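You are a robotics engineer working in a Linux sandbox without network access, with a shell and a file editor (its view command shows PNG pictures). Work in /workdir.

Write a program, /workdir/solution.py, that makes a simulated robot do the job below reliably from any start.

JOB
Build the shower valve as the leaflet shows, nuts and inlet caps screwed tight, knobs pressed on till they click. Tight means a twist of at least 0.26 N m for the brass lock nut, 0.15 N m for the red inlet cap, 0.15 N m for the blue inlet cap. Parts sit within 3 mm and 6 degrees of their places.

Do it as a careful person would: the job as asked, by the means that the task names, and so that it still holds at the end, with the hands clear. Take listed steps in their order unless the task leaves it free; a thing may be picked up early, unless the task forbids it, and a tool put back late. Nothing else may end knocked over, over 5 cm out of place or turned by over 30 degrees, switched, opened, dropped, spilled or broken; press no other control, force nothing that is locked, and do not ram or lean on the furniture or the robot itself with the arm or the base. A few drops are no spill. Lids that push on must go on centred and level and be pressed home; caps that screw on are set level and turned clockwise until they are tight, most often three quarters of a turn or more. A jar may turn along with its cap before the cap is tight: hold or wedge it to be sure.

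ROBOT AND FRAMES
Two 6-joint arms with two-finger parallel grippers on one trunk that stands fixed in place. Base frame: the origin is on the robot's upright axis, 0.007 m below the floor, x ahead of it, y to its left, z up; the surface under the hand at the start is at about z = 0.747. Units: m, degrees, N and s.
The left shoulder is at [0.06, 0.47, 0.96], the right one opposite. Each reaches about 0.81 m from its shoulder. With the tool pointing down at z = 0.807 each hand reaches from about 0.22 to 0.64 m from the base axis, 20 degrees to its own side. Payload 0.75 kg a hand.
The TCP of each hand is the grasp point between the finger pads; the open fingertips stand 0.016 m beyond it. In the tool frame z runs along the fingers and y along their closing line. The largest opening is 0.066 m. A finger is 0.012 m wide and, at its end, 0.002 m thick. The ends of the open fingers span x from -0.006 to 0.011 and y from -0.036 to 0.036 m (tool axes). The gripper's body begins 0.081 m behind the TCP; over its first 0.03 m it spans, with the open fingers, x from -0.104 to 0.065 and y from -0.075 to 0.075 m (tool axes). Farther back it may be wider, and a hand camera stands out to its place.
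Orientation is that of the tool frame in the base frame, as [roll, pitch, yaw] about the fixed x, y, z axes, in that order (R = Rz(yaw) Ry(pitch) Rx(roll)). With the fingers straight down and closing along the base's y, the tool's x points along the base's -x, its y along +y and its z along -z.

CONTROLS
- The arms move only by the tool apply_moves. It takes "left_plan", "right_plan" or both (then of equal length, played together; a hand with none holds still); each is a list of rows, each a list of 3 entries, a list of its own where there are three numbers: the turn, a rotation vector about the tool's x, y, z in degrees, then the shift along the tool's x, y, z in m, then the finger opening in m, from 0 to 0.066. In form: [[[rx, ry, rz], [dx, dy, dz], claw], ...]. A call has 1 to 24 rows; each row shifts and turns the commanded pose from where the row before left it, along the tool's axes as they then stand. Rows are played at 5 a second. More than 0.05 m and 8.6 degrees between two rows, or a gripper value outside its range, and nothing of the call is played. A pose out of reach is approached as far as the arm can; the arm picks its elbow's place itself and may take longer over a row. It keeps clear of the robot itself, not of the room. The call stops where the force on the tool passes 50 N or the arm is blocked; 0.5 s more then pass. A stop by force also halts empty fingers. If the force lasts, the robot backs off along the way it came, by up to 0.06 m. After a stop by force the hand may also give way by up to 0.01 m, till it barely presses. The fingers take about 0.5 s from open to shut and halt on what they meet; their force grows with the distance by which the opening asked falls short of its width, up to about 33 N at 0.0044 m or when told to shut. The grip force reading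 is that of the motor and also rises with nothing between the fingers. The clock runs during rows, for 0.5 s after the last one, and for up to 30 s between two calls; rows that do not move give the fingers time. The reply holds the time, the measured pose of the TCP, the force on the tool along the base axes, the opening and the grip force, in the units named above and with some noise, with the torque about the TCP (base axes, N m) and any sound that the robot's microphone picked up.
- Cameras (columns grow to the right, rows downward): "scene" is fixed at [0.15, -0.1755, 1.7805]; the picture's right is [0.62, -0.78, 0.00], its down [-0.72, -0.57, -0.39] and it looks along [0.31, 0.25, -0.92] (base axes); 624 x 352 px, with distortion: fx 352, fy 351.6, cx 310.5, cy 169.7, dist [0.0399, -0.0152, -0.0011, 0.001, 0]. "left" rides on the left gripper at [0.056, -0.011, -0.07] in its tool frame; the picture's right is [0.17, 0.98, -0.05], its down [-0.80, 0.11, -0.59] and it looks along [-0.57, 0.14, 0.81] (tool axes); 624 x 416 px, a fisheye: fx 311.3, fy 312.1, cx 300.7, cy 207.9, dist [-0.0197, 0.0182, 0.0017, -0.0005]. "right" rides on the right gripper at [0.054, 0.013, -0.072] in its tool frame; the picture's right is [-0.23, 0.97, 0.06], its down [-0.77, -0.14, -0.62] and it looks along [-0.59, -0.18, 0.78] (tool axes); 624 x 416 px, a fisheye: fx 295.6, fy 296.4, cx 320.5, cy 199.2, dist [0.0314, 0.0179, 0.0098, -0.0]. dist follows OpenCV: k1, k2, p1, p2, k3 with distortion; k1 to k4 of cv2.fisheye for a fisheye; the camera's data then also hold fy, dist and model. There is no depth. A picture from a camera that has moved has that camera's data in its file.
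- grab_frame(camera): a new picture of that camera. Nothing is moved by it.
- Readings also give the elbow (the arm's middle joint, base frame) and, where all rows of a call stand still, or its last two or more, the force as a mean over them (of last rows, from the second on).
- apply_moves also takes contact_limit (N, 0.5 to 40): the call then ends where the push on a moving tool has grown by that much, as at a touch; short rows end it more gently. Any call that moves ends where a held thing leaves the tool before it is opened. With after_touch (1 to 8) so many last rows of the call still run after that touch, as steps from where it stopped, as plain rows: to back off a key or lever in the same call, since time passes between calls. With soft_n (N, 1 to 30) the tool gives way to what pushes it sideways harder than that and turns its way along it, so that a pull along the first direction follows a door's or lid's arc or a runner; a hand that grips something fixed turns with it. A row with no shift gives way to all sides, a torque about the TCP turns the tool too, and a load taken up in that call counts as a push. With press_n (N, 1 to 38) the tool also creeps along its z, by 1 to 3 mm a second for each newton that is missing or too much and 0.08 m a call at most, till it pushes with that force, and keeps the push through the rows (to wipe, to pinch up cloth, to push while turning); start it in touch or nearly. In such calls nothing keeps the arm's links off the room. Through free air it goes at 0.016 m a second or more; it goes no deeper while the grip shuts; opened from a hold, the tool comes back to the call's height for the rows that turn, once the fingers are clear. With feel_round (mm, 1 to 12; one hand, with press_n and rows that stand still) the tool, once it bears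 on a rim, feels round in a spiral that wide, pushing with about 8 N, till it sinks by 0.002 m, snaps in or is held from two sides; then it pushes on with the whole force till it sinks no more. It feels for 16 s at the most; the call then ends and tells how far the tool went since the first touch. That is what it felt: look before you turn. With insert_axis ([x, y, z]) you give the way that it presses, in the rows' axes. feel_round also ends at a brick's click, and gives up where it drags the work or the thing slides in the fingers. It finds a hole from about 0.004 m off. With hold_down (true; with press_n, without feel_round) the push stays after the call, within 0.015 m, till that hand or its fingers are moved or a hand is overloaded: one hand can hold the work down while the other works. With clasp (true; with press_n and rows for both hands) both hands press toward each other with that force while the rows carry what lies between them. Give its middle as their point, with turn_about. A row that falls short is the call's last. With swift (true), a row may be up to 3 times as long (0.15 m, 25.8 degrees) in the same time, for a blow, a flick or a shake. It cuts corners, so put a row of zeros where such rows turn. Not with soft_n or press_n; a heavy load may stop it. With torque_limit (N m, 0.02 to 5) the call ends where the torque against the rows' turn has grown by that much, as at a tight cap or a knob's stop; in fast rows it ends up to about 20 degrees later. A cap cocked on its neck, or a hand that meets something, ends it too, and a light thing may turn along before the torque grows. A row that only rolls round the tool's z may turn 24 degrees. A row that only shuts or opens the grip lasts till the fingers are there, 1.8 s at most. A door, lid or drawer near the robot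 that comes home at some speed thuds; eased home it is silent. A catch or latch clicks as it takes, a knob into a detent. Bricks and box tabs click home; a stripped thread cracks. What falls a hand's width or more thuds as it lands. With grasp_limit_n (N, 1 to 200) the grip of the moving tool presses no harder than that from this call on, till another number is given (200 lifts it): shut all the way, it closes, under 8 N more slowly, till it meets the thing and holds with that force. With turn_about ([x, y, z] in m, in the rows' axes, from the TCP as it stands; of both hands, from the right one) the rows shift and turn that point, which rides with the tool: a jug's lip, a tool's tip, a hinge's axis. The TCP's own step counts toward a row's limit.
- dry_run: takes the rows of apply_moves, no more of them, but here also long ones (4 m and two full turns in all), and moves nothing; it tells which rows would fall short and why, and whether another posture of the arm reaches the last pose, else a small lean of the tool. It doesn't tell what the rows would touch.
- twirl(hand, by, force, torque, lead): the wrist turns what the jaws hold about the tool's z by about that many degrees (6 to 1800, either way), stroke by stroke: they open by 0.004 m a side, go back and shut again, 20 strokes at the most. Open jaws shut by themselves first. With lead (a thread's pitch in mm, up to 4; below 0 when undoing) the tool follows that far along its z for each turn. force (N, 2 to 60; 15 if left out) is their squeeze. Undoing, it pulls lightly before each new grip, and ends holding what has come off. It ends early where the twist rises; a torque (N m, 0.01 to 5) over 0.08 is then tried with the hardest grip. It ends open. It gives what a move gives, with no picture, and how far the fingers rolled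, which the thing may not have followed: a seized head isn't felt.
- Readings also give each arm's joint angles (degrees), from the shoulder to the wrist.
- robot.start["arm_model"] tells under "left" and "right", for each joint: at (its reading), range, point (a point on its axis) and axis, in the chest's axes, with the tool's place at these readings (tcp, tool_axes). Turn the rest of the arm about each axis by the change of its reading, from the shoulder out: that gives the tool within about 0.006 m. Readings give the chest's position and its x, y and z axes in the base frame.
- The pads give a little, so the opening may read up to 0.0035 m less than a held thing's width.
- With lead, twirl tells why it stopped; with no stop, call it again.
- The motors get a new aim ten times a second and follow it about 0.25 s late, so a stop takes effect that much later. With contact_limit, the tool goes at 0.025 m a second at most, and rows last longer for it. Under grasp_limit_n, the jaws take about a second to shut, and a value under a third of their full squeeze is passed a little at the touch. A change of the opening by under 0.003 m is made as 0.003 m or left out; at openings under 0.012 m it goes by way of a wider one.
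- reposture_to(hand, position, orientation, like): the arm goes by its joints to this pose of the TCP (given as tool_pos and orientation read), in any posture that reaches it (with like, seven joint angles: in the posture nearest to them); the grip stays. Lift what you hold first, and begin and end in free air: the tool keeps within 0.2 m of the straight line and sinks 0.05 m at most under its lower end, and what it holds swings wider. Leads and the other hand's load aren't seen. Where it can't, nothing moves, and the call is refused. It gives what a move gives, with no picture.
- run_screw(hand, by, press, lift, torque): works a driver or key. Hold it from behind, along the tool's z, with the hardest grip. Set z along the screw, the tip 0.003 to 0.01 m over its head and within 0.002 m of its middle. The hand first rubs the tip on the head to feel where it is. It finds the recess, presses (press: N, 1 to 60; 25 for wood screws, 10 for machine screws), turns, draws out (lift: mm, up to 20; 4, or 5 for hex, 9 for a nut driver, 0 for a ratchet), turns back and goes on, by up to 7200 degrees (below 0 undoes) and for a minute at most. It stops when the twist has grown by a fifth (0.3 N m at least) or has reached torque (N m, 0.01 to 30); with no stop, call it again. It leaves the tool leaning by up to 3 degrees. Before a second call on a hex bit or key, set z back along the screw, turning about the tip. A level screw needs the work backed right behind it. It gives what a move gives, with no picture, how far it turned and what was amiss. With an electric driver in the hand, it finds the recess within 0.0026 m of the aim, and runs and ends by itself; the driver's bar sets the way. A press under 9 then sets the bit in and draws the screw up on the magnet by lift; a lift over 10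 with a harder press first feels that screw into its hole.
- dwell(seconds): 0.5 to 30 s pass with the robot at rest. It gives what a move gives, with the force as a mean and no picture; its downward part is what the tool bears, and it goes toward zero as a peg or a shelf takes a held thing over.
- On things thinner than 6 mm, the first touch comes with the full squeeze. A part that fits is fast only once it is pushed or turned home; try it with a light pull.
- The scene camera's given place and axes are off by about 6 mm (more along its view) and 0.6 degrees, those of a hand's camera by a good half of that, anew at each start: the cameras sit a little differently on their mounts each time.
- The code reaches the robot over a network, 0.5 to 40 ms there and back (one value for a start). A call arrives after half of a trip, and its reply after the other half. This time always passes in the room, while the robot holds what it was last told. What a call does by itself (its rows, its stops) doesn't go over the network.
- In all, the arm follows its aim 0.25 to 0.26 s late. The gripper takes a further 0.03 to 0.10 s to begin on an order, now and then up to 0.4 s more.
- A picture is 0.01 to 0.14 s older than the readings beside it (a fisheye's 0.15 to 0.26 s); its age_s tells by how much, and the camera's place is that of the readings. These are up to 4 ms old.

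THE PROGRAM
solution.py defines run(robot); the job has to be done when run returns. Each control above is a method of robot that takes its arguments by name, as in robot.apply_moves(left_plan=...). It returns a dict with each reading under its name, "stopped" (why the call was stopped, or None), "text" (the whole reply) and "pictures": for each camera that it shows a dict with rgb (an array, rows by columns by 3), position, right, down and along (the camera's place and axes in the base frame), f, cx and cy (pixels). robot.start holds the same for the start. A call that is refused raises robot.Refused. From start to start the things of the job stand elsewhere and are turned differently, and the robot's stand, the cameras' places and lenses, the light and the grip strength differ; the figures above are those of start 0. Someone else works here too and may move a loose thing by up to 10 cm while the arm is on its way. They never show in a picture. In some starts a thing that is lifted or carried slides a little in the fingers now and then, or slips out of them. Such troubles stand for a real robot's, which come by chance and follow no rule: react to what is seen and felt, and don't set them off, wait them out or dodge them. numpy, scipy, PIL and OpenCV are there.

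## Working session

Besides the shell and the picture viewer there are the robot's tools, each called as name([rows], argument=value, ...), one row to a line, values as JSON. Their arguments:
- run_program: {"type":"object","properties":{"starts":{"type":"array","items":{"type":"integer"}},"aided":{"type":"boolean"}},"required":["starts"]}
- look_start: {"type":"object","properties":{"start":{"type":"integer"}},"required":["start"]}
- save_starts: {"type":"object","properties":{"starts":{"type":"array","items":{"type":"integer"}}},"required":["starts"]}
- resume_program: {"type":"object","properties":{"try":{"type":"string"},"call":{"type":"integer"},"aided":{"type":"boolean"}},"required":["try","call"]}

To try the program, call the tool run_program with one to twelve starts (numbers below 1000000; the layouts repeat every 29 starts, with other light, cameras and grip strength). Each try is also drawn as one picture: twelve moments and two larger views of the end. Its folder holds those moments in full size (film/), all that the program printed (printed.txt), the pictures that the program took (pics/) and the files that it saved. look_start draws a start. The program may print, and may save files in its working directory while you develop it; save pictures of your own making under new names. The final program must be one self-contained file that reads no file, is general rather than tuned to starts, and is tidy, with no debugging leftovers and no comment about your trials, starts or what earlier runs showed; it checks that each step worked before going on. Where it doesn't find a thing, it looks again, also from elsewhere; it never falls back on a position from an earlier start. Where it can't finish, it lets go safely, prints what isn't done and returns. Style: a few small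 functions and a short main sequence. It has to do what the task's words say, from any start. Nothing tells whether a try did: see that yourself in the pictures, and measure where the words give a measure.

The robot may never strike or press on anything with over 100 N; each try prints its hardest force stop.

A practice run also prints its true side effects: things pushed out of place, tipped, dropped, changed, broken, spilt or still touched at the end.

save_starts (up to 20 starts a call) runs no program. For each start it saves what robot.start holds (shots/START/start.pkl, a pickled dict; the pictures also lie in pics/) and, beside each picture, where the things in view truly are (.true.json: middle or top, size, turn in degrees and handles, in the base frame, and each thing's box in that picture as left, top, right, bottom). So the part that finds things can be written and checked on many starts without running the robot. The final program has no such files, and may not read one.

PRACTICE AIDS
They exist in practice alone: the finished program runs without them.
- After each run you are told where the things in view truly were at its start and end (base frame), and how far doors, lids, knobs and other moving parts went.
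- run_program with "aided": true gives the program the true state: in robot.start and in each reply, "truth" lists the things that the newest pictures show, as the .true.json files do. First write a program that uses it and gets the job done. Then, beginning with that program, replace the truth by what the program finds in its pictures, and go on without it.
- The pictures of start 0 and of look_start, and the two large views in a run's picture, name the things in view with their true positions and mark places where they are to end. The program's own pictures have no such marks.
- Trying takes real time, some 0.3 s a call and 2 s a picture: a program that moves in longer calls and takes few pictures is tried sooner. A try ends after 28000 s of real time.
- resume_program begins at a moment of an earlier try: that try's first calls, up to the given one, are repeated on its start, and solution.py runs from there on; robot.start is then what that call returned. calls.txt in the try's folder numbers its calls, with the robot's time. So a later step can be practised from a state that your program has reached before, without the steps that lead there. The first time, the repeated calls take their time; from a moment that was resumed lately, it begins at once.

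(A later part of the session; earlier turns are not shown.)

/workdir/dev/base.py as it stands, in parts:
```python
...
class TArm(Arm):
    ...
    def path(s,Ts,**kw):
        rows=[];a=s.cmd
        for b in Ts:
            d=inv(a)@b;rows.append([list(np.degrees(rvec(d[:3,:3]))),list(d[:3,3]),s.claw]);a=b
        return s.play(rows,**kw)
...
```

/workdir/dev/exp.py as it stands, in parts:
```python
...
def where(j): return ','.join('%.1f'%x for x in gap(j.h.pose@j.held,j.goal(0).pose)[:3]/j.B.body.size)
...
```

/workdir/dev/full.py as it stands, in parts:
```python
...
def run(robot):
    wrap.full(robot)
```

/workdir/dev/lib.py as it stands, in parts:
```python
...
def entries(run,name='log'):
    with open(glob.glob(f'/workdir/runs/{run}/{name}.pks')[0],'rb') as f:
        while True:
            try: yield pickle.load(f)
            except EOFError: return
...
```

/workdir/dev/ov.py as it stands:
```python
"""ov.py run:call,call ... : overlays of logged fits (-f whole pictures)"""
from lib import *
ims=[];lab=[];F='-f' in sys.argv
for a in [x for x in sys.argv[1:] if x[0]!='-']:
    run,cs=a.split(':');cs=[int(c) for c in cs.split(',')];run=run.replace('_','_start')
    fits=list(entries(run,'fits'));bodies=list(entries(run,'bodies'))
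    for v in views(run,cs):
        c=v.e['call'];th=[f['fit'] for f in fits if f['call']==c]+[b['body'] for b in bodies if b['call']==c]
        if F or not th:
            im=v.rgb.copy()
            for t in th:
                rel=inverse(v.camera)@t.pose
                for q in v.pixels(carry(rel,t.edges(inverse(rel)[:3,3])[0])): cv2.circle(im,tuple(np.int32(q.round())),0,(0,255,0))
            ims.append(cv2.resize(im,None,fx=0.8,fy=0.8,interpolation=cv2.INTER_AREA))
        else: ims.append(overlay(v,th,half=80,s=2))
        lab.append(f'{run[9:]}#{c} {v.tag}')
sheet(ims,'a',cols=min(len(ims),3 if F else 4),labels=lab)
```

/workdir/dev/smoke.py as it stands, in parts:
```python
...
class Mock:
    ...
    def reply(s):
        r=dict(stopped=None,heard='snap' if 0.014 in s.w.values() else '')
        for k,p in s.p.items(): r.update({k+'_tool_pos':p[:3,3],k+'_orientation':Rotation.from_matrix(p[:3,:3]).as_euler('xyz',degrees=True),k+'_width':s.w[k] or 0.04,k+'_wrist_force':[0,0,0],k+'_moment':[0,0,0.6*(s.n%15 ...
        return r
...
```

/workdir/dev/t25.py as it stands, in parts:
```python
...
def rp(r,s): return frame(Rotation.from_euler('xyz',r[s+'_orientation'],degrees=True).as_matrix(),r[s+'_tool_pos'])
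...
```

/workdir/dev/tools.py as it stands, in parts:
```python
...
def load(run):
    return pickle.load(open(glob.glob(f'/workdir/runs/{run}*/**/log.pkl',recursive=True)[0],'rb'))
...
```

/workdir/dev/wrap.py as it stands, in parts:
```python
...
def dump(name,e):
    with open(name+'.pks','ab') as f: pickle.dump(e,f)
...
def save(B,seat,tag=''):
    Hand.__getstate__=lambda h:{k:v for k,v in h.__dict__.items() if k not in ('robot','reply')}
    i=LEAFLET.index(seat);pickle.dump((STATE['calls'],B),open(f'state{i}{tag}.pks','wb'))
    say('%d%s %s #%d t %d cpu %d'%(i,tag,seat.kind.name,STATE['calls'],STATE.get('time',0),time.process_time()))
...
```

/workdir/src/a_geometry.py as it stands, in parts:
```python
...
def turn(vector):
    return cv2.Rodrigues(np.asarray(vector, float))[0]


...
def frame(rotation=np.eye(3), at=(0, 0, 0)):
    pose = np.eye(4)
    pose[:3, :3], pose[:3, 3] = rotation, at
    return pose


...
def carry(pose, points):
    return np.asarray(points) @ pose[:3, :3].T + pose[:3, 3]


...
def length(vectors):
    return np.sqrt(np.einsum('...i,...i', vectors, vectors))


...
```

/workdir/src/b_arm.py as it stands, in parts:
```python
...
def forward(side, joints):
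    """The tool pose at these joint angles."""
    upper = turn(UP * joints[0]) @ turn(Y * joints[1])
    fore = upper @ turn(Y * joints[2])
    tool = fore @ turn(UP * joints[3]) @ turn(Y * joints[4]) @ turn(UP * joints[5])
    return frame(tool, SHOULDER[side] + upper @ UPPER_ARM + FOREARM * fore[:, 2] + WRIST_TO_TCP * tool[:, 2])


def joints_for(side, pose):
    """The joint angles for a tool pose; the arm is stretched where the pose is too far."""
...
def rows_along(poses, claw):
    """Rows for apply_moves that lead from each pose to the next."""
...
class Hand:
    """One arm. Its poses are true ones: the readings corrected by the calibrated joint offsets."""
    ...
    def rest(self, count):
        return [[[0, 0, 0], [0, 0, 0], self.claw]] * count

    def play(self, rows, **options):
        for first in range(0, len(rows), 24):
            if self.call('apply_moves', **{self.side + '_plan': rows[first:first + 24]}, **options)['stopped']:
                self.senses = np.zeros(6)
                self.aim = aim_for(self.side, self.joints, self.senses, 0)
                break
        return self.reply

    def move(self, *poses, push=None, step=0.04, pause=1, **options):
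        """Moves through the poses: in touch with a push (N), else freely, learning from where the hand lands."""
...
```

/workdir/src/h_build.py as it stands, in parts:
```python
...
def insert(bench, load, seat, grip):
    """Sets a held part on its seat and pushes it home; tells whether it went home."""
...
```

View /workdir/tmp/a.png

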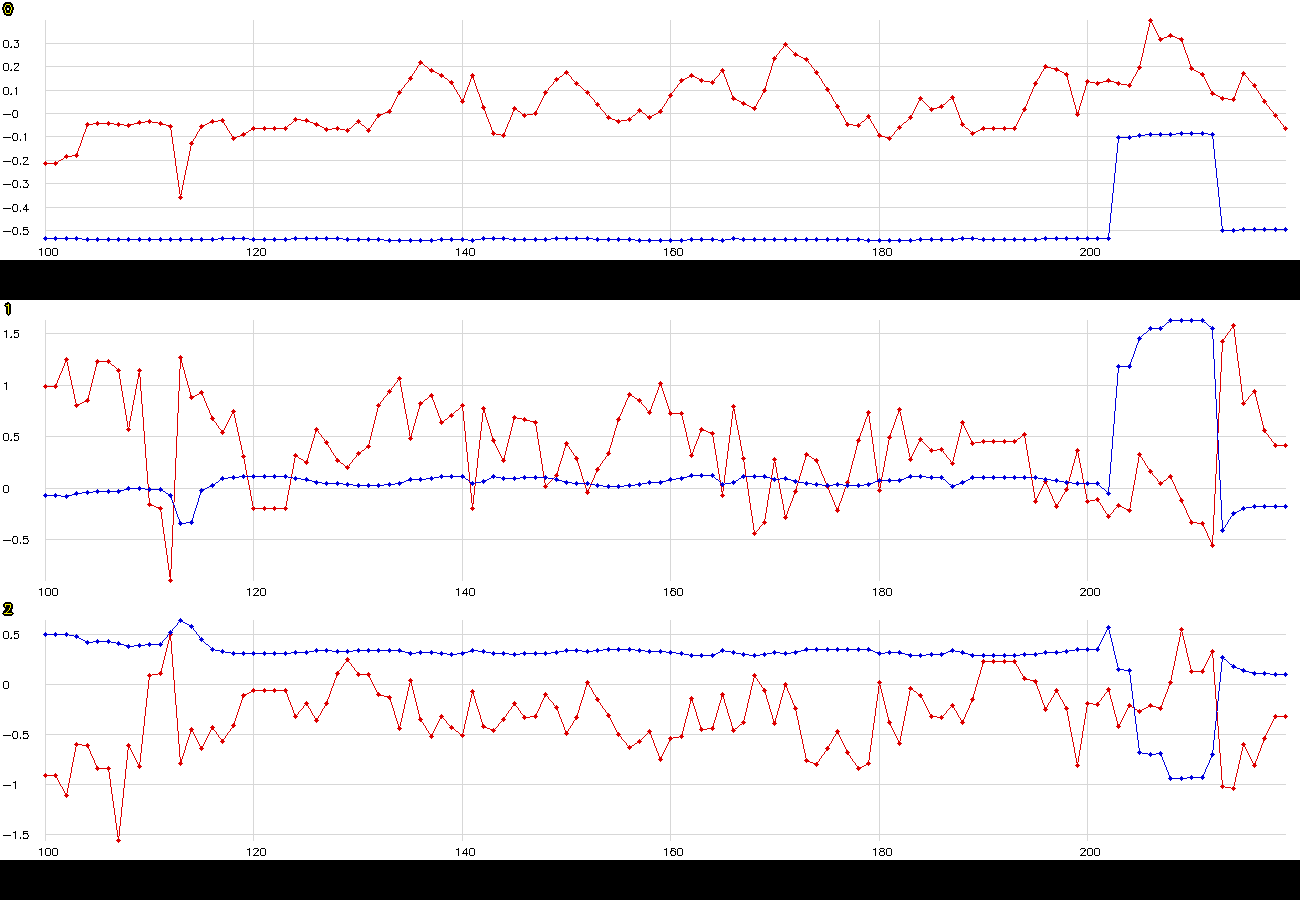

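```bash
cd /workdir/dev && python ov.py 031_7:317,320,327,348,416,461 -f
```

```text
(no output)
```

View /workdir/tmp/a.png

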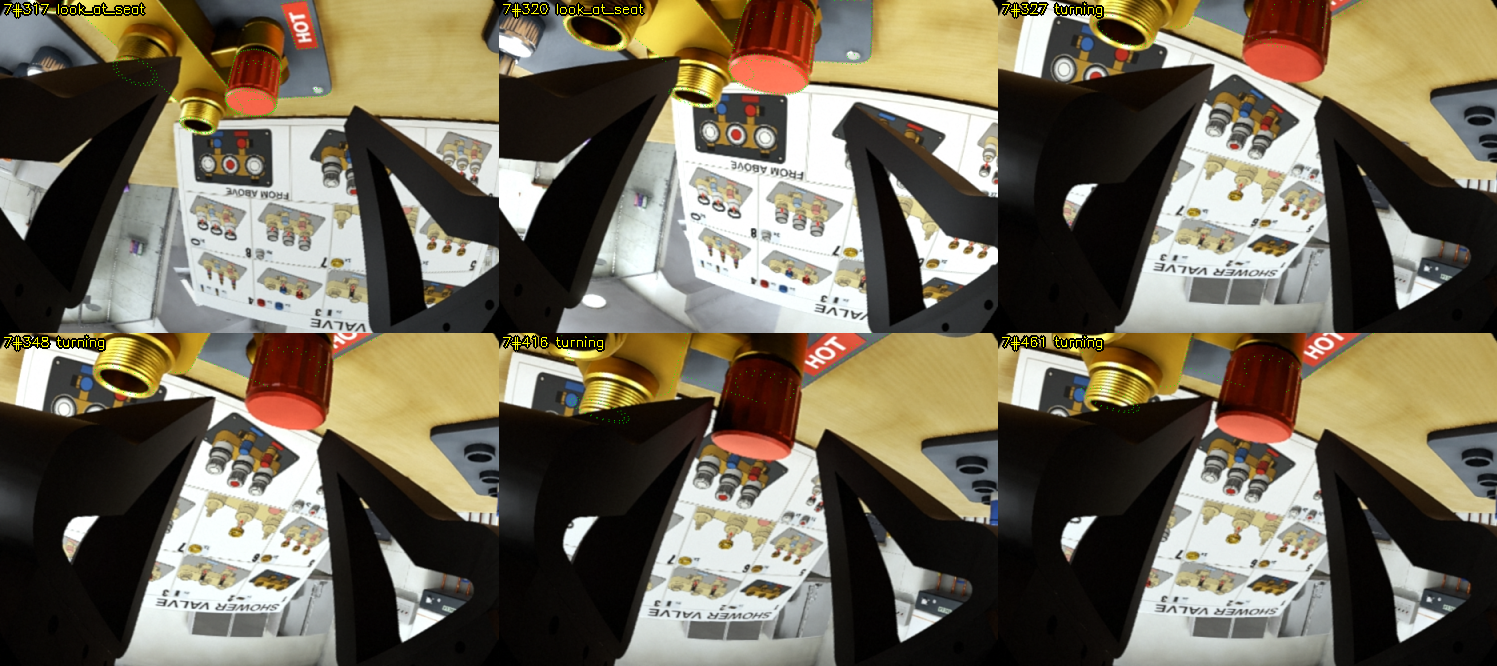

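```bash
cd /workdir/dev && python lg.py '031_start8' 4 5 -v | cut -c1-600; python lg.py '031_start3' 9 9 -v | cut -c1-900
```

```text
== 031_start8
4 flow cartridge #762
  exam #766 -0.3,0.5,-0.4 t 0.4 s 0.77 at 496.5,384.1 low 10.0
  leg left cost 0.1 lean 0 yaws 0 20 dist 0.44 0.55  cpu 0.1
  appr #769 0.4,-0.1,-1.1 t 0.6 s 0.76 w 65.8
  insp #777 3.9,-2.1,-6.5 t 2.5 s 0.52 w 8.5
  insp #780 1.1,0.7,-3.9 t 0.7 s 0.59 w 8.4
      body -0.0,-0.3,-0.7,-0.4 0.83 
  insp #785 0.4,0.8,-12.4 t 2.0 s 0.74 w 8.4
      body 0.0,0.3,0.1,-0.0 0.83 
  lower #788 0:1.4,-1.0,43.3/1 0:1.7,-2.3,43.2/9 5:1.2,-1.0,43.2/3 10:0.9,-0.0,42.5/8 15:-1.3,2.2,41.1/12 20:-3.4,5.4,34.3/12 15:0.0,2.0,32.9/12 20:-0.4,2.2,32.4/15 25:-1.6,3.0,32.0/20 0:-1.7,3.2,32.1/3 
  insp #808 2.4,-2.7,8.4 t 7.8 s 0.67 w 8.4
      body 0.1,0.0,-0.1,0.1 0.85 
  lower #810 0:0.8,-0.6,43.5/-2 0:1.0,-1.0,43.5/0 5:-0.2,1.5,33.7/1 0:0.7,-0.1,33.6/2 5:-0.5,2.2,26.2/1 0:0.5,0.0,25.5/6 5:-1.1,2.1,15.6/-1 0:-0.9,1.9,15.6/2 5:-0.5,1.2,8.6/0 0:-0.9,1.1,5.2/6 0:-0.9,1.1,5.1/2 5:0.0,0.7,0.6/1 5:0.0,0.3,-0.1/11 10:0.5,-0.4,-0.2/13 15:0.3,-0.9,-0.3/23 20:0.5,-0.9,-0.3/24 25:0.3,-0.8,-0.4/22 0:-0.1,0.4,1.9/-4 
      body -0.2,-0.2,0.1,-0.1 0.85 
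  look #838 1.0,0.3,-0.5 t 1.1 s 0.76 w 66.0
5 thermostat cartridge #838
CRASH error("OpenCV(4.12.0) /io/opencv/modules/imgproc/src/imgwarp.cpp:1703: error: (-215:Assertion failed) !_map1.empty() in function 'remap'\n") [('h_build.py', 156), ('h_build.py', 132), ('f_bench.py', 163), ('f_bench.py', 141), ('f_bench.py', 203), ('e_parts.py', 136), ('c_view.py', 147), ('c_view.py', 164), ('c_view.py', 100), ('c_view.py', 100), ('c_view.py', 15)]
end #848 t 1296 cpu 61 mem 208
== 031_start3
9 lock nut #1268
  exam #1280 -0.2,-0.1,1.1 t 0.1 s 0.86 at 474.8,506.6 low 8.3
  leg left cost 0.0 lean 0 yaws 0 0 dist 0.42 0.55  cpu 0.1
  appr #1283 -0.2,0.1,0.3 t 0.3 s 0.84 w 65.7
      unsettled #1288 -0.8,1.5,-0.5 Fz -1.1
  insp #1292 0.2,0.4,-0.6 t 1.4 s 0.82 w 31.9
  insp #1295 0.1,-0.0,0.1 t 3.0 s 0.83 w 31.9
      body -0.7,0.4,0.7,-0.0 0.86 
  insp #1300 -0.1,0.0,0.0 t 0.5 s 0.87 w 31.9
      body 0.2,0.1,-0.1,0.0 0.85 
      unsettled #1304 -1.9,3.0,-0.2 Fz -0.7
  lower #1304 0:-2.8,3.4,27.8/0 0:-0.9,0.7,27.1/1 5:-2.3,4.4,18.6/1 0:-0.6,1.4,17.6/11 5:-1.2,2.3,18.0/4 10:-1.9,2.7,17.9/9 0:-2.7,4.0,18.2/2 
  insp #1318 -0.0,0.2,0.3 t 0.6 s 0.86 w 31.9
      body -0.0,0.1,-0.3,-0.1 0.82 
      unsettled #1322 -1.1,0.0,-1.5 Fz -0.7
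  lower #1322 0:-1.3,0.5,25.8/0 0:-1.7,0.7,22.1/0 0:-1.6,0.9,18.7/0 0:-0.4,-0.3,17.5/2 5:-1.6,2.9,6.3/-3 0:-0.2,0.9,0.8/0 0:-0.1,0.8,0.8/7 5:-0.0,0.7,0.6/18 10:-0.0,0.7,0.6/19 0:-0.3,0.9,0.9/-1 
      body -0.5,0.2,0.3,-0.3 0.80 
  look #1338 -1.7,2.0,4.4 t 4.7 s 0.84 w 66.1
!! Trying again: the lock nut does not sit right.
CRASH error("OpenCV(4.12.0) /io/opencv/modules/imgproc/src/imgwarp.cpp:1703: error: (-215:Assertion failed) !_map1.empty() in function 'remap'\n") [('h_build.py', 156), ('h_build.py', 132), ('f_bench.py', 163), ('f_bench.py', 138), ('f_bench.py', 203), ('e_parts.py', 136), ('c_view.py', 147), ('c_view.py', 164), ('c_view.py', 100), ('c_view.py', 100), ('c_view.py', 15)]
end #1342 t 1979 cpu 77 mem 249
```

```bash
cd /workdir/dev && python ov.py 031_8:769,777,780,785,808,838 031_3:1318,1338; python - <<'E'
from t25 import *
for c,n,k,r in entries('031_start8','moves'):
    if 769<c<779: print(c,n[:5],len(k.get('left_plan',[])),r['left_tool_pos'],r['left_wrist_force'],r['left_width'],r['left_grip_force'])
for e in entries('031_start8'):
    if e['call'] in (769,777,785,838): print(e['call'],[(t['centre'],t.get('foot_top_z')) for t in e['truth'] if 'flow cart' in t['name'] or 'body' in t['name']] if isinstance(e['truth'],list) else e['truth'].keys())
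for c,n,k,r in entries('031_start3','moves'):
    if 1296<c<1317: print(c,n[:5],len(k.get('left_plan',[])),np.round(joints_for('left',rp(r,'left'))/DEG,2),r['left_wrist_force'])
E
```

```text
770 apply 3 [0.5021, 0.3828, 0.8749] [-5.2, 0.5, -0.3] 0.029 0.1
771 apply 10 [0.5046, 0.3821, 0.8286] [0.9, 0.2, 1.9] 0.029 0.0
772 apply 2 [0.504, 0.3823, 0.8259] [1.5, -0.3, 1.7] 0.029 0.1
773 apply 2 [0.5041, 0.3829, 0.8258] [-2.9, 0.3, 1.3] 0.029 0.1
774 apply 2 [0.5041, 0.3829, 0.8258] [-3.1, 0.5, 0.9] 0.0158 32.9
775 apply 9 [0.4996, 0.3836, 0.8708] [-0.9, 0.5, -4.1] 0.0085 32.9
776 dwell 0 [0.4996, 0.3836, 0.8708] [0.0, -0.4, -4.7] 0.0085 32.7
778 apply 21 [0.3197, -0.016, 0.9082] [-0.2, -1.7, 1.3] 0.0084 33.2
769 [([0.414, 0.005, 0.779], [0.748, 0.811]), ([0.604, 0.412, 0.789], [0.748, 0.83]), ([0.501, 0.385, 0.798], [0.757, 0.839])]
777 [([0.414, 0.005, 0.779], [0.748, 0.811]), ([0.604, 0.412, 0.789], [0.748, 0.83]), ([0.502, 0.382, 0.821], [0.779, 0.863])]
785 [([0.414, 0.005, 0.779], [0.748, 0.811]), ([0.604, 0.412, 0.789], [0.748, 0.83]), ([0.342, -0.01, 0.852], [0.81, 0.893])]
838 [([0.414, 0.005, 0.779], [0.748, 0.811]), ([0.604, 0.412, 0.789], [0.748, 0.83]), ([0.339, -0.008, 0.812], [0.77, 0.853])]
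1297 apply 5 [-54.56  46.76  57.23   1.82  76.97  -2.07] [1.7, -1.7, 1.2]
1298 apply 2 [-54.56  46.71  57.29   1.72  76.86  -2.05] [-1.6, 1.9, 0.2]
1299 dwell 0 [-54.56  46.71  57.29   1.72  76.86  -2.05] [-1.7, 2.0, 1.0]
1301 apply 2 [-54.59  46.96  56.74   1.82  77.16  -2.09] [-5.3, 6.5, -0.6]
1302 apply 2 [-54.59  46.99  56.6    1.82  77.27  -2.09] [-5.1, 6.4, -0.5]
1303 apply 2 [-54.59  46.99  56.6    1.82  77.27  -2.09] [-4.9, 7.6, -1.3]
1304 apply 2 [-54.65  47.05  56.5    1.82  77.31  -2.15] [-4.2, 6.7, -0.7]
1305 apply 4 [-54.69  47.56  56.39   1.81  77.31  -2.19] [-3.8, 6.8, -0.2]
1306 apply 4 [-54.7   47.63  56.36   1.84  76.47  -2.23] [0.8, -0.8, 1.7]
1307 apply 24 [-54.66  48.13  57.12   2.02  76.12  -2.25] [6.0, -7.4, 1.3]
1308 apply 3 [-54.66  48.13  57.12   2.02  76.12  -2.25] [5.7, -6.9, 1.0]
1309 apply 8 [-54.72  47.9   57.74   2.07  74.54  -2.37] [3.3, -4.7, 11.8]
1310 apply 24 [-54.67  47.87  57.71   1.95  74.89  -2.28] [4.3, -6.2, 5.0]
1311 apply 2 [-54.67  47.87  57.71   1.95  74.89  -2.28] [2.8, -3.3, 4.8]
1312 apply 24 [-54.77  47.96  57.61   1.95  75.    -2.48] [-4.4, 7.8, 15.1]
1313 apply 10 [-54.59  47.7   58.05   1.65  74.7   -1.92] [4.4, -6.8, 9.6]
1314 apply 3 [-54.53  47.48  58.4    1.54  74.76  -1.84] [2.5, -5.6, 2.7]
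1315 apply 7 [-54.64  46.52  55.97   2.01  78.58  -2.14] [0.3, 0.2, -3.0]
1316 apply 4 [-54.62  46.55  55.49   1.82  78.62  -2.08] [-3.9, 6.5, -0.4]
```

View /workdir/tmp/a.png

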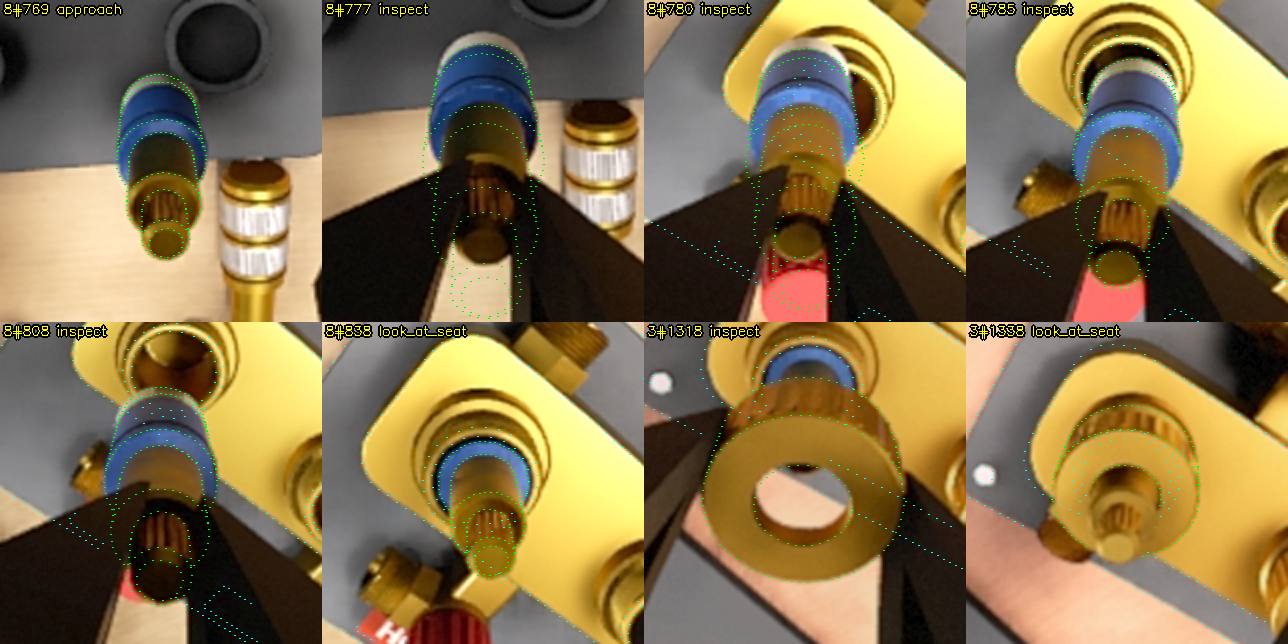

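```bash
cd /workdir/dev && cat > t28.py <<'E'
from t25 import *
X0={('029_start0','left'):[-0.08,-0.66,-0.26,-0.02,-0.07,-0.32],('031_start3','left'):[0.02,-0.77,-0.08,0.06,-0.04,0.05],('031_start7','left'):[-0.1,-0.74,-0.12,-0.04,0.13,-0.11]}
def jac(side,j):
    p=forward(side,j);return np.array([gap(forward(side,j+1e-4*a),p)/1e-4 for a in np.eye(6)])
def go(run,side,lo,hi):
    st=pickle.load(open(f'/workdir/shots/{int(run.split("start")[1])%29}/start.pkl','rb'))
    c=forward(side,joints_for(side,rp(st,side))+np.array(X0[run,side])*DEG);pc=None
    for n,name,k,r in entries(run,'moves'):
        rows=k.get(side+'_plan')
        if not rows: continue
        for a,d,_ in rows: c=c@frame(turn(np.array(a)*DEG),d)
        q=joints_for(side,c)
        if lo<=n<=hi:
            j=joints_for(side,rp(r,side));tau=-jac(side,j)@np.r_[r[side+'_wrist_force'],r[side+'_moment']]
            act=j+tau/STIFFNESS;R=turn(UP*j[0]);g=gap(c,forward(side,act))
            print(n,len(rows),'dcmd',np.round((q-pc)[[1,2,4]]/DEG,1),'j3 %.1f'%(j[2]/DEG),'tau/K',np.round((tau/STIFFNESS/DEG)[[1,2,4]],2),'res',np.round((q-act)[[1,2,4]]/DEG,2),'cart',np.round((g[:3]@R)[[0,2]]/MM,1),round((g[3:]@R)[1]/DEG,2))
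        pc=q
go('031_start7','left',261,297);go('031_start3','left',1293,1309)
E
python t28.py
```

```text
262 20 dcmd [  6.8  16.9 -23.8] j3 110.7 tau/K [0.16 0.13 0.04] res [-0.53  0.11 -0.  ] cart [0.8 4. ] -0.19
265 10 dcmd [ 2.4 -6.9 -0.3] j3 104.6 tau/K [-0.15 -0.45 -0.54] res [-0.  -0.1  0.2] cart [-0.3  0.7] 0.04
266 2 dcmd [ 0.1 -0.2 -0. ] j3 104.1 tau/K [ 0.06 -0.09 -0.42] res [-0.25 -0.2  -0.14] cart [1.8 3.5] -0.51
267 6 dcmd [ 4.   1.2 -3.1] j3 104.6 tau/K [0.18 0.2  0.12] res [-0.35  0.22 -0.74] cart [2.3 2.7] -0.81
268 2 dcmd [ 0.   0.2 -0.4] j3 105.0 tau/K [0.22 0.23 0.03] res [-0.44 -0.03 -0.32] cart [3.  4.6] -0.86
269 2 dcmd [0. 0. 0.] j3 105.0 tau/K [0.14 0.16 0.15] res [-0.39  0.02 -0.43] cart [2.6 3.6] -0.6
270 7 dcmd [-6.1 -1.3  3.7] j3 104.2 tau/K [-0.32 -0.26  0.  ] res [-2.14 -0.11 -0.14] cart [ 6.1 18.8] -2.2
273 20 dcmd [ 14.4 -30.5  -7.4] j3 73.0 tau/K [0.23 0.24 0.29] res [-0.54  0.08 -0.64] cart [2.5 6.7] -1.11
276 5 dcmd [ 11.6 -22.9  11. ] j3 51.8 tau/K [-0.21 -0.53 -1.3 ] res [ 0.22 -0.9   1.52] cart [-1.   0.7] 0.83
277 2 dcmd [ 1.5 -2.7  1.4] j3 49.2 tau/K [-0.26 -0.61 -1.56] res [ 0.2  -0.84  1.98] cart [-2.6 -0.5] 1.33
280 5 dcmd [-3.5  3.  -2.2] j3 50.1 tau/K [0.1  0.42 1.18] res [-3.39  0.19 -1.85] cart [10.4 43. ] -5.08
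281 2 dcmd [-0.2  0.4 -0.2] j3 50.1 tau/K [0.03 0.46 1.36] res [-3.5   0.53 -2.23] cart [10.3 42.6] -5.22
282 2 dcmd [ 0. -0.  0.] j3 50.1 tau/K [-0.05  0.37  1.23] res [-3.42  0.62 -2.1 ] cart [ 9.4 40.7] -4.91
283 2 dcmd [0. 0. 0.] j3 50.1 tau/K [0.11 0.54 1.53] res [-3.58  0.45 -2.4 ] cart [11.4 44.4] -5.56
284 3 dcmd [ 0.3  0.2 -0.5] j3 50.2 tau/K [-0.05  0.34  1.08] res [-3.08  0.66 -1.9 ] cart [ 8.1 36. ] -4.33
285 24 dcmd [ 3.9 -1.2  1.4] j3 50.2 tau/K [ 0.1  -0.35 -1.25] res [-0.76  0.28  0.86] cart [-2.   5.4] 0.37
286 11 dcmd [-3.2  1.6 -0.8] j3 50.5 tau/K [0.11 0.56 1.56] res [-3.56  0.6  -2.53] cart [12.1 42.8] -5.49
287 4 dcmd [ 1.  -0.  -2.4] j3 50.5 tau/K [-0.15 -0.11 -0.11] res [-2.37  1.25 -0.82] cart [ 1.8 21.3] -1.95
288 24 dcmd [0.4 0.2 1.1] j3 50.5 tau/K [0.39 0.76 1.71] res [-3.48  0.6  -2.37] cart [12.3 41.6] -5.24
289 3 dcmd [-0.4  0.2 -0.1] j3 50.5 tau/K [0.03 0.1  0.43] res [-3.41  1.42 -1.44] cart [ 5.5 33.5] -3.43
290 4 dcmd [ 0.4 -0.2 -2. ] j3 50.6 tau/K [-0.17 -0.14 -0.3 ] res [-2.84  1.35 -0.93] cart [ 2.9 26.5] -2.43
291 6 dcmd [0.5 0.4 0.8] j3 51.0 tau/K [0.75 0.9  1.67] res [-3.24  0.35 -1.9 ] cart [11.7 39.7] -4.8
292 3 dcmd [ 0.2  0.  -0.3] j3 51.1 tau/K [0.72 0.85 1.55] res [-2.96  0.35 -1.88] cart [11.1 36.3] -4.49
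293 6 dcmd [0.8 0.5 0.5] j3 51.0 tau/K [1.18 1.23 2.12] res [-2.63  0.5  -2.4 ] cart [11.6 32. ] -4.5
294 5 dcmd [-0.1 -2.5  0.3] j3 49.9 tau/K [-0.16 -0.42 -1.15] res [-1.08  0.82  0.33] cart [-2.1  6.4] 0.06
295 8 dcmd [-4.6  0.3  3.3] j3 49.2 tau/K [-0.16  0.33  1.35] res [-3.49  1.06 -1.91] cart [ 6.7 38. ] -4.33
296 3 dcmd [-0.6  0.1 -0.7] j3 49.3 tau/K [0.02 0.4  1.21] res [-3.67  0.95 -2.44] cart [ 8.5 42.1] -5.16
1293 22 dcmd [ 19.6 -49.1  32.4] j3 52.0 tau/K [-0.25 -0.57 -1.49] res [0.39 1.09 0.22] cart [-6.  -9.4] 1.7
1296 2 dcmd [ 0.5 -0.9  0.7] j3 51.9 tau/K [-0.16 -0.42 -1.21] res [0.74 0.19 0.61] cart [-4.  -8.1] 1.53
1297 5 dcmd [ 0.2  5.2 -5.7] j3 57.2 tau/K [0.17 0.21 0.31] res [ 0.39 -0.59 -0.67] cart [ 4.4 -0.8] -0.88
1298 2 dcmd [ 0.  -0.7 -0. ] j3 57.3 tau/K [-0.06 -0.19 -0.59] res [ 0.69 -0.9   0.33] cart [ 1.8 -2.1] 0.11
1301 2 dcmd [ 0.5 -0.5  0.6] j3 56.7 tau/K [-0.24 -0.58 -1.46] res [ 1.09 -0.43  1.45] cart [-5.1 -8.4] 2.1
1302 2 dcmd [ 0.1 -0.2  0. ] j3 56.6 tau/K [-0.23 -0.56 -1.45] res [ 1.14 -0.52  1.33] cart [-4.4 -8.5] 1.95
1303 2 dcmd [-0.   0.  -0.1] j3 56.6 tau/K [-0.34 -0.67 -1.58] res [ 1.25 -0.41  1.39] cart [ -5.3 -10.1] 2.22
1304 2 dcmd [ 0.  -0.  -0.1] j3 56.5 tau/K [-0.25 -0.56 -1.4 ] res [ 1.1  -0.42  1.09] cart [-3.9 -8.5] 1.77
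1305 4 dcmd [ 0.3  0.4 -0.8] j3 56.4 tau/K [-0.24 -0.58 -1.59] res [0.91 0.12 0.46] cart [-4.  -9.4] 1.48
1306 4 dcmd [ 0.3  0.3 -0.6] j3 56.4 tau/K [0.2  0.17 0.09] res [ 0.66 -0.25 -0.97] cart [ 3.2 -5.2] -0.56
1307 24 dcmd [-1.4  0.7  0.1] j3 57.1 tau/K [0.38 0.73 1.68] res [-1.43 -0.88 -2.15] cart [14.8 17.7] -4.45
1308 3 dcmd [-0.4  0.2 -0.1] j3 57.1 tau/K [0.35 0.7  1.69] res [-1.83 -0.61 -2.31] cart [14.8 20.2] -4.75
1309 8 dcmd [ 2.5  0.  -1.2] j3 57.7 tau/K [1.54 1.25 1.02] res [-0.32 -1.74 -1.22] cart [13.8 11.3] -3.28
```

```bash
cd /workdir/dev && python - <<'E'
from lib import *
o=np.load('/workdir/tmp/trk.npy')
for lo,hi in ((40,55),(55,70),(70,90),(90,130)):
  for a in (2,4):
    m=(abs(o[:,6+a])>0.15)&(o[:,14]>lo)&(o[:,14]<hi)&(abs(o[:,18])<4)&(o[:,13]<64)&(abs(o[:,15])<25)
    A=np.c_[np.sign(o[m,6+a]),o[m,1]+1.5,o[m,6+a].clip(-4,4),np.ones(m.sum())];y=o[m,a]
    w=least_squares(lambda w:A@w-y,np.zeros(4),loss='soft_l1',f_scale=0.2).x
    print(lo,hi,'j',a+1,m.sum(),w,'mad %.2f of %.2f'%(np.median(abs(A@w-y)),np.median(abs(y-np.median(y)))))
E
```

```text
40 55 j 3 435 [ 0.25 -0.2   0.08  0.33] mad 0.37 of 0.54
40 55 j 5 381 [ 0.26  0.16  0.02 -0.34] mad 0.25 of 0.36
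55 70 j 3 264 [ 0.24 -0.18  0.04  0.23] mad 0.30 of 0.40
55 70 j 5 210 [ 0.24  0.06  0.02 -0.12] mad 0.22 of 0.28
70 90 j 3 95 [ 0.43 -0.11 -0.05  0.01] mad 0.22 of 0.35
70 90 j 5 109 [ 0.2   0.03  0.01 -0.07] mad 0.19 of 0.20
90 130 j 3 91 [ 0.36 -0.    0.   -0.11] mad 0.16 of 0.28
90 130 j 5 104 [ 0.09 -0.    0.07  0.04] mad 0.20 of 0.22
```

```bash
cd /workdir/dev && cat > t29.py <<'E'
from lib import *
o=np.load('/workdir/tmp/trk.npy')
def jac(j):
    p=forward('left',j);return np.array([gap(forward('left',j+1e-4*a),p)/1e-4 for a in np.eye(6)]).T
o=o[(abs(o[:,18])<4)&(o[:,13]<64)&(o[:,14]>36)]
J=np.array([jac(j*DEG) for j in o[:,12:18]]);e=o[:,:6];s=np.sign(o[:,6:12]);M=abs(o[:,6:12])>0.15
def act(lam,w,tol,n=30):
    Jw=J*np.array([1,1,1,w,w,w])[:,None];H=Jw.transpose(0,2,1)@Jw;F=lam**2*np.linalg.inv(H+lam**2*np.eye(6))
    r=e.copy();live=np.ones(len(e),bool)
    for i in range(n):
        r=np.where(live[:,None],np.einsum('nij,nj->ni',F,r),r);live&=length(np.einsum('nij,nj->ni',J[:,:3],r*DEG))>tol
    return e-r
def score(a):
    out=[]
    for k in (0,2,3,4,5):
        m=M[:,k]&(o[:,14]<70);y=a[m,k]*s[m,k];out.append((np.median(y),np.mean(abs(y-np.median(y)).clip(0,1))))
    return np.array(out).T
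print(score(e))
R=[(score(act(l,w,t))[1,1],l,w,t) for l in (0.03,0.05,0.07,0.1,0.14,0.2) for w in (0.2,0.5,1) for t in (0.5*MM,MM,1.5*MM,2*MM,3*MM,1)]
for r in sorted(R)[:8]: print(r)
print(score(act(*sorted(R)[0][1:])))
E
python t29.py
```

```text
[[0.12 0.4  0.11 0.34 0.25]
 [0.1  0.47 0.18 0.38 0.21]]
(np.float64(0.29552739083131374), 0.07, 0.2, 0.003)
(np.float64(0.29552739083131374), 0.07, 0.2, 1)
(np.float64(0.2960642248881124), 0.1, 0.2, 0.001)
(np.float64(0.2968323575585464), 0.1, 0.5, 1)
(np.float64(0.29847271132491227), 0.1, 1, 1)
(np.float64(0.29984947931151396), 0.1, 0.2, 1)
(np.float64(0.30059851833136764), 0.07, 0.2, 0.002)
(np.float64(0.3040140261119276), 0.1, 0.2, 0.003)
[[0.11 0.14 0.08 0.1  0.2 ]
 [0.09 0.3  0.12 0.19 0.17]]
```

```bash
cd /workdir/dev && cat > t30.py <<'E'
from t25 import *
def jac(j):
    p=forward('left',j);return np.array([gap(forward('left',j+1e-4*a),p)/1e-4 for a in np.eye(6)]).T
def collect():
  D=[]
  for run in ['029_start0']+['031_start%d'%s for s in (3,7,8,10,20)]:
    for side in SHOULDER:
        st=pickle.load(open(f'/workdir/shots/{int(run.split("start")[1])%29}/start.pkl','rb'));j0=joints_for(side,rp(st,side))+np.array([0,-0.85,0,0,0,0])*DEG
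        C=[forward(side,j0+x*0.1*DEG) for x in np.r_[np.zeros((1,6)),np.eye(6)]];out=[];pj=j0;q=j0
        for n,name,k,r in entries(run,'moves'):
            rows=k.get(side+'_plan')
            if not rows: continue
            if r['stopped'] or len(out)>500: break
            run_=np.zeros(6);c=C[0];T=frame()
            for a,d,_ in rows:
                T=T@frame(turn(np.array(a)*DEG),d);q2=joints_for(side,c@T);leg=q2-q;q=q2;run_=np.where(run_*leg<0,0,run_)+leg
            C=[c@T for c in C];Q=np.array([joints_for(side,c) for c in C]);j=joints_for(side,rp(r,side))
            free=r[side+'_width']>0.06 or r[side+'_tool_pos'][2]>0.87
            if free and j[1]<63*DEG and j[2]>36*DEG and j[4]>15*DEG: out.append(dict(e=(Q[0]-j)/DEG,S=(Q[1:]-Q[0]).T/DEG/0.1,j=j,run=run_/DEG,J=jac(j),mv=(j-pj)/DEG,last=leg/DEG))
            pj=j
        D.append({k:np.array([x[k] for x in out]) for k in out[0]})
  pickle.dump(D,open('/workdir/tmp/trk.pkl','wb'))
if not os.path.exists('/workdir/tmp/trk.pkl'): collect()
D=pickle.load(open('/workdir/tmp/trk.pkl','rb'));A={k:np.concatenate([d[k] for d in D]) for k in D[0]};G=np.concatenate([[i]*len(d['e']) for i,d in enumerate(D)])
s=np.sign(A['run']);M=(abs(A['run'])>[0.5,3.5,2.5,0.7,1.5,0.7])
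st=np.array([length((carry(forward('left',j),-0.15*UP)-SHOULDER['left'])[:2])-0.5 for j in A['j']])
def res(x,on=1):
    lam,w=x[:2];e=A['e']+np.einsum('nij,nj->ni',A['S'],x[14:].reshape(-1,6)[G])
    Jw=A['J']*np.array([1,1,1,w,w,w])[:,None];F=on*lam**2*np.linalg.inv(Jw.transpose(0,2,1)@Jw+lam**2*np.eye(6))
    a=e-np.einsum('nij,nj->ni',F,e);lead=s*x[2:8];lead[:,1]+=s[:,1]*x[8]*st-x[9]-x[10]*st;lead[:,2]-=x[11]+x[12]*st;lead[:,4]-=x[13]
    return a-lead
if __name__=='__main__':
  print(len(G),M.sum(0))
  for on in (0,1):
    x=least_squares(lambda x:res(x,on)[M],np.r_[0.07,0.2,0.08,1.15,0.27,0.08,0.12,0.1,1.7,1.47,3.2,0,0,0,np.zeros(6*len(D))],loss='soft_l1',f_scale=0.15).x
    r=res(x,on);print(np.round(x[:14],3).tolist())
    for lo,hi in ((36,55),(55,70),(70,90),(90,170)):
        m=M&((A['j'][:,2]>lo*DEG)&(A['j'][:,2]<hi*DEG))[:,None];print(lo,hi,np.array([abs(r[m[:,k],k]).mean() for k in range(6)]),np.array([r[m[:,k],k].mean() for k in (1,2,4)]))
E
python t30.py
```

```text
Still running in the background as job /tmp/bash_jobs.1000/9ab425f7b0aa (pid 5843).
```

```bash
kill -- -$(cat /tmp/bash_jobs.1000/9ab425f7b0aa/pid); cat /tmp/bash_jobs.1000/9ab425f7b0aa/stdout; cd /workdir/dev; ls -la ../tmp/trk.pkl; sed -i "s/loss='soft_l1',f_scale=0.15)/loss='soft_l1',f_scale=0.15,max_nfev=14)/" t30.py; time timeout 400 python -u t30.py
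```

```text
1001 [491 544 583 373 595 472]
[1.167, 33.037, 0.138, 1.191, 0.455, 0.185, 0.239, 0.177, 1.637, 1.408, 3.071, 0.337, 0.325, -0.051]
36 55 [0.15 0.42 0.6  0.17 0.42 0.2 ] [ 0.07 -0.02 -0.04]
55 70 [0.15 0.33 0.52 0.21 0.45 0.25] [ 0.02  0.04 -0.09]
70 90 [0.17 0.23 0.36 0.22 0.29 0.25] [-0.    0.01  0.01]
90 170 [0.23 0.3  0.32 0.27 0.4  0.37] [ 0.04  0.05 -0.04]
[91.717, 0.003, 0.0, 0.0, -0.0, -0.0, -0.0, -0.0, 0.0, -0.0, 0.0, -0.0, 0.0, 0.0]
36 55 [0. 0. 0. 0. 0. 0.] [-0.  0. -0.]
55 70 [0. 0. 0. 0. 0. 0.] [-0.  0.  0.]
70 90 [0. 0. 0. 0. 0. 0.] [ 0. -0. -0.]
90 170 [0. 0. 0. 0. 0. 0.] [0. 0. 0.]
-rw-r--r-- 1 agent agent 820252 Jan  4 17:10 ../tmp/trk.pkl
1001 [491 544 583 373 595 472]
[1.167, 33.037, 0.138, 1.191, 0.455, 0.185, 0.239, 0.177, 1.637, 1.408, 3.071, 0.337, 0.325, -0.051]
36 55 [0.15 0.42 0.6  0.17 0.42 0.2 ] [ 0.07 -0.02 -0.04]
55 70 [0.15 0.33 0.52 0.21 0.45 0.25] [ 0.02  0.04 -0.09]
70 90 [0.17 0.23 0.36 0.22 0.29 0.25] [-0.    0.01  0.01]
90 170 [0.23 0.3  0.32 0.27 0.4  0.37] [ 0.04  0.05 -0.04]
[5.942, 0.019, 0.0, 0.006, -0.0, -0.0, -0.0, -0.0, 0.025, 0.007, 0.041, 0.003, 0.014, -0.002]
36 55 [0.   0.01 0.   0.   0.   0.  ] [-0. -0. -0.]
55 70 [0.   0.01 0.01 0.   0.   0.  ] [-0. -0. -0.]
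70 90 [0.   0.   0.01 0.   0.   0.  ] [-0.   -0.01 -0.  ]
90 170 [0. 0. 0. 0. 0. 0.] [-0. -0. -0.]bash: kill: (-5843) - No such process

real	0m2.279s
user	0m1.933s
sys	0m0.158s
```

```bash
cd /workdir/dev && cat > t31.py <<'E'
from t30 import *
K=M[:,1]&M[:,2]&M[:,4];MK=M&K[:,None]
def res(x,on=1):
    lam,w=x[:2];e=A['e']+np.einsum('nij,nj->ni',A['S'],x[14:].reshape(-1,6)[G])
    Jw=A['J']*np.array([1,1,1,w,w,w])[:,None];F=on*lam**2*np.linalg.inv(Jw.transpose(0,2,1)@Jw)
    lead=s*x[2:8];lead[:,1]+=s[:,1]*x[8]*st-x[9]-x[10]*st;lead[:,2]-=x[11]+x[12]*st;lead[:,4]-=x[13]
    return e-lead-np.einsum('nij,nj->ni',F,lead)
print(MK.sum(0))
for on in (0,1):
    x=least_squares(lambda x:res(x,on)[MK],np.r_[0.07,0.2,0.08,1.15,0.27,0.08,0.12,0.1,1.7,1.47,3.2,0,0,0,np.zeros(6*len(D))],loss='soft_l1',f_scale=0.15,max_nfev=30).x
    r=res(x,on);print(np.round(x[:14],3).tolist())
    for lo,hi in ((36,55),(55,70),(70,90),(90,170)):
        m=MK&((A['j'][:,2]>lo*DEG)&(A['j'][:,2]<hi*DEG))[:,None];print(lo,hi,np.array([abs(r[m[:,k],k]).mean() for k in range(6)]),np.array([r[m[:,k],k].mean() for k in (1,2,4)]))
c=np.einsum('nij,nj->ni',A['J'],r*DEG)[K];R=np.array([turn(UP*j[0]) for j in A['j'][K]]);c=np.c_[np.einsum('ni,nij->nj',c[:,:3],R)/MM,np.einsum('ni,nij->nj',c[:,3:],R)/DEG]
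print(abs(c).mean(0));print(np.corrcoef(r[K].T));print('auto',[round(np.corrcoef(r[K][1:,k],r[K][:-1,k])[0,1],2) for k in range(6)]);print('vs last',[round(np.corrcoef(r[K][:,k],A['last'][K][:,k])[0,1],2) for k in range(6)])
E
timeout 300 python t31.py
```

```text
[249 377 377 201 377 251]
[0.122, -7.073, 0.132, 1.212, 0.486, 0.171, 0.242, 0.156, 1.516, 1.502, 3.035, 0.218, -0.133, 0.018]
36 55 [0.12 0.43 0.62 0.13 0.43 0.15] [ 0.08  0.02 -0.05]
55 70 [0.12 0.31 0.46 0.19 0.42 0.22] [ 0.02  0.12 -0.11]
70 90 [0.13 0.24 0.35 0.2  0.29 0.24] [-0.   -0.01  0.01]
90 170 [0.19 0.28 0.29 0.25 0.39 0.36] [ 0.04  0.05 -0.02]
[0.0, -0.003, 0.128, 1.184, 0.434, 0.164, 0.188, 0.147, 1.371, 1.442, 2.976, 0.236, 0.118, 0.037]
36 55 [0.12 0.42 0.61 0.13 0.43 0.15] [ 0.07  0.03 -0.05]
55 70 [0.12 0.3  0.46 0.19 0.41 0.22] [ 0.02  0.11 -0.1 ]
70 90 [0.13 0.24 0.35 0.2  0.29 0.24] [-0.01 -0.01  0.01]
90 170 [0.19 0.28 0.29 0.25 0.39 0.36] [ 0.04  0.05 -0.04]
[1.07 1.49 1.76 0.18 0.25 0.2 ]
[[ 1.    0.07 -0.03 -0.44 -0.08  0.64]
 [ 0.07  1.   -0.55 -0.04  0.24  0.08]
 [-0.03 -0.55  1.   -0.02 -0.77 -0.05]
 [-0.44 -0.04 -0.02  1.    0.11 -0.58]
 [-0.08  0.24 -0.77  0.11  1.   -0.09]
 [ 0.64  0.08 -0.05 -0.58 -0.09  1.  ]]
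auto [np.float64(0.4), np.float64(0.55), np.float64(0.25), np.float64(0.3), np.float64(0.57), np.float64(0.26)]
vs last [np.float64(0.04), np.float64(0.11), np.float64(-0.01), np.float64(0.05), np.float64(0.07), np.float64(0.07)]
```

```bash
cd /workdir/dev && cat > t32.py <<'E'
from t25 import *
R=[]
for run in ['029_start0']+['031_start%d'%s for s in (3,7,8,10,20)]:
    for side in SHOULDER:
        st=pickle.load(open(f'/workdir/shots/{int(run.split("start")[1])%29}/start.pkl','rb'));pj=pq=joints_for(side,rp(st,side))+np.array([0,-0.85,0,0,0,0])*DEG
        c=forward(side,pq);pm=np.zeros(6)
        for n,name,k,r in entries(run,'moves'):
            rows=k.get(side+'_plan')
            if not rows: continue
            if r['stopped']: break
            mv=[x for x in rows if any(x[0]) or any(x[1])];Q=[pq]
            for a,d,_ in mv: c=c@frame(turn(np.array(a)*DEG),d);Q.append(joints_for(side,c))
            q=Q[-1];j=joints_for(side,rp(r,side));dQ=np.diff(Q,axis=0) if mv else np.zeros((1,6))
            mono=abs(dQ.sum(0))>0.98*abs(dQ).sum(0)
            R.append(np.r_[(q-pq)/DEG,(j-pj)/DEG,pm,mono,len(mv),length(np.array(mv[-1][1],float))/MM if mv else 0,length(np.array(mv[-1][0],float)) if mv else 0,r[side+'_tool_pos'][2],j[2]/DEG]);pm=(j-pj)/DEG*mono;pq,pj=q,j
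R=np.array(R);prev=np.r_[0,R[:-1,25]]
for a in (0,4,5):
  print('joint',a+1)
  for lo,hi in ((0,0.5),(0.5,1.5),(1.5,3),(3,6),(6,12),(12,60)):
    t=''
    for l2,h2 in ((0,3),(3,12),(12,60)):
        m=(R[:,a]*np.sign(R[:,12+a])>0.03)&(abs(R[:,12+a])>0.08)&(R[:,18+a]>0)&(R[:,25]>lo)&(R[:,25]<=hi)&(prev>l2)&(prev<=h2)&(R[:,27]>0.82)
        d=(R[m,6+a]-R[m,a])*np.sign(R[m,a]);t+=' | n%3d %5.2f +-%.2f'%(m.sum(),np.median(d),1.48*np.median(abs(d-np.median(d)))) if m.sum()>4 else ' |'+' '*18
    print('  row %4.1f'%hi,t)
E
timeout 300 python t32.py
```

```text
joint 1
  row  0.5  | n124 -0.01 +-0.06 | n 54  0.02 +-0.15 | n  9  0.01 +-0.09
  row  1.5  | n 33  0.03 +-0.12 | n  5  0.04 +-0.09 |                  
  row  3.0  | n 14 -0.01 +-0.07 | n 13  0.03 +-0.12 |                  
  row  6.0  | n 11 -0.03 +-0.11 | n 15 -0.04 +-0.16 | n 15 -0.03 +-0.06
  row 12.0  | n 13 -0.06 +-0.15 | n 43  0.00 +-0.14 | n 41 -0.04 +-0.12
  row 60.0  | n 19 -0.03 +-0.12 | n 16 -0.02 +-0.16 | n 20 -0.00 +-0.17
joint 5
  row  0.5  | n143  0.07 +-0.40 | n 29  0.01 +-0.52 |                  
  row  1.5  | n 37 -0.07 +-0.54 | n 20 -0.03 +-0.40 |                  
  row  3.0  | n 98 -0.03 +-0.20 | n119 -0.12 +-0.29 |                  
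  row  6.0  | n 87 -0.08 +-0.24 | n156 -0.08 +-0.34 | n 10 -0.07 +-0.58
  row 12.0  | n 18  0.21 +-0.68 | n 41 -0.00 +-0.35 | n 13  0.30 +-0.29
  row 60.0  | n 19 -0.28 +-0.49 | n  9  0.14 +-0.25 | n  9 -0.23 +-0.41
joint 6
  row  0.5  | n210  0.00 +-0.25 | n 64  0.13 +-0.38 |                  
  row  1.5  | n 46  0.06 +-0.44 | n 12 -0.04 +-0.16 |                  
  row  3.0  | n 39 -0.01 +-0.21 | n 25  0.05 +-0.28 |                  
  row  6.0  | n 25 -0.00 +-0.32 | n 69 -0.04 +-0.19 | n 15 -0.09 +-0.26
  row 12.0  | n 19  0.02 +-0.17 | n 51  0.02 +-0.22 | n 18 -0.04 +-0.18
  row 60.0  | n 22 -0.07 +-0.40 | n 18 -0.10 +-0.75 | n 20  0.06 +-0.23
```

```bash
cd /workdir && cat > solution.py <<'E'
import sys
sys.path.insert(0,'/workdir/dev')
from lib import *
def run(robot):
    h=Hand(robot,'left');h.move(forward('left',np.array([-30,35,65,0,70,0])*DEG));q=h.aim;q0=q.copy();out=[]
    def step(tag,d,rest=1,n=1):
        nonlocal q
        way=[forward('left',q+np.array(d)*DEG*k/n) for k in range(n+1)];q=q+np.array(d)*DEG
        h.play((rows_along(way,OPEN) if any(d) else [])+h.rest(rest));out.append(np.r_[tag,(q-q0)/DEG,(h.joints-q0)/DEG,h.reply['time']])
    for s in (1,-1,1):
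        for i in range(25): step(0,[0.2*s,0,0,0,0,0.4*s])
    for i in range(20): step(1,[0.001,0,0,0,0,0])
    for i in range(8): step(2,[0]*6,2)
    for i in range(25): step(3,[0.04,0,0,0,0,0.08])
    for i in range(20): step(4,[0.2,0,0,0,0,0.4],3)
    for i in range(20): step(5,[0.2,0,0,0,0,0.4],0)
    for s in (1,-1,1):
        for i in range(15): step(6,[0,0,0.3*s,0,-0.3*s,0])
    np.save('o.npy',out)
E
```

```text
(no output)
```

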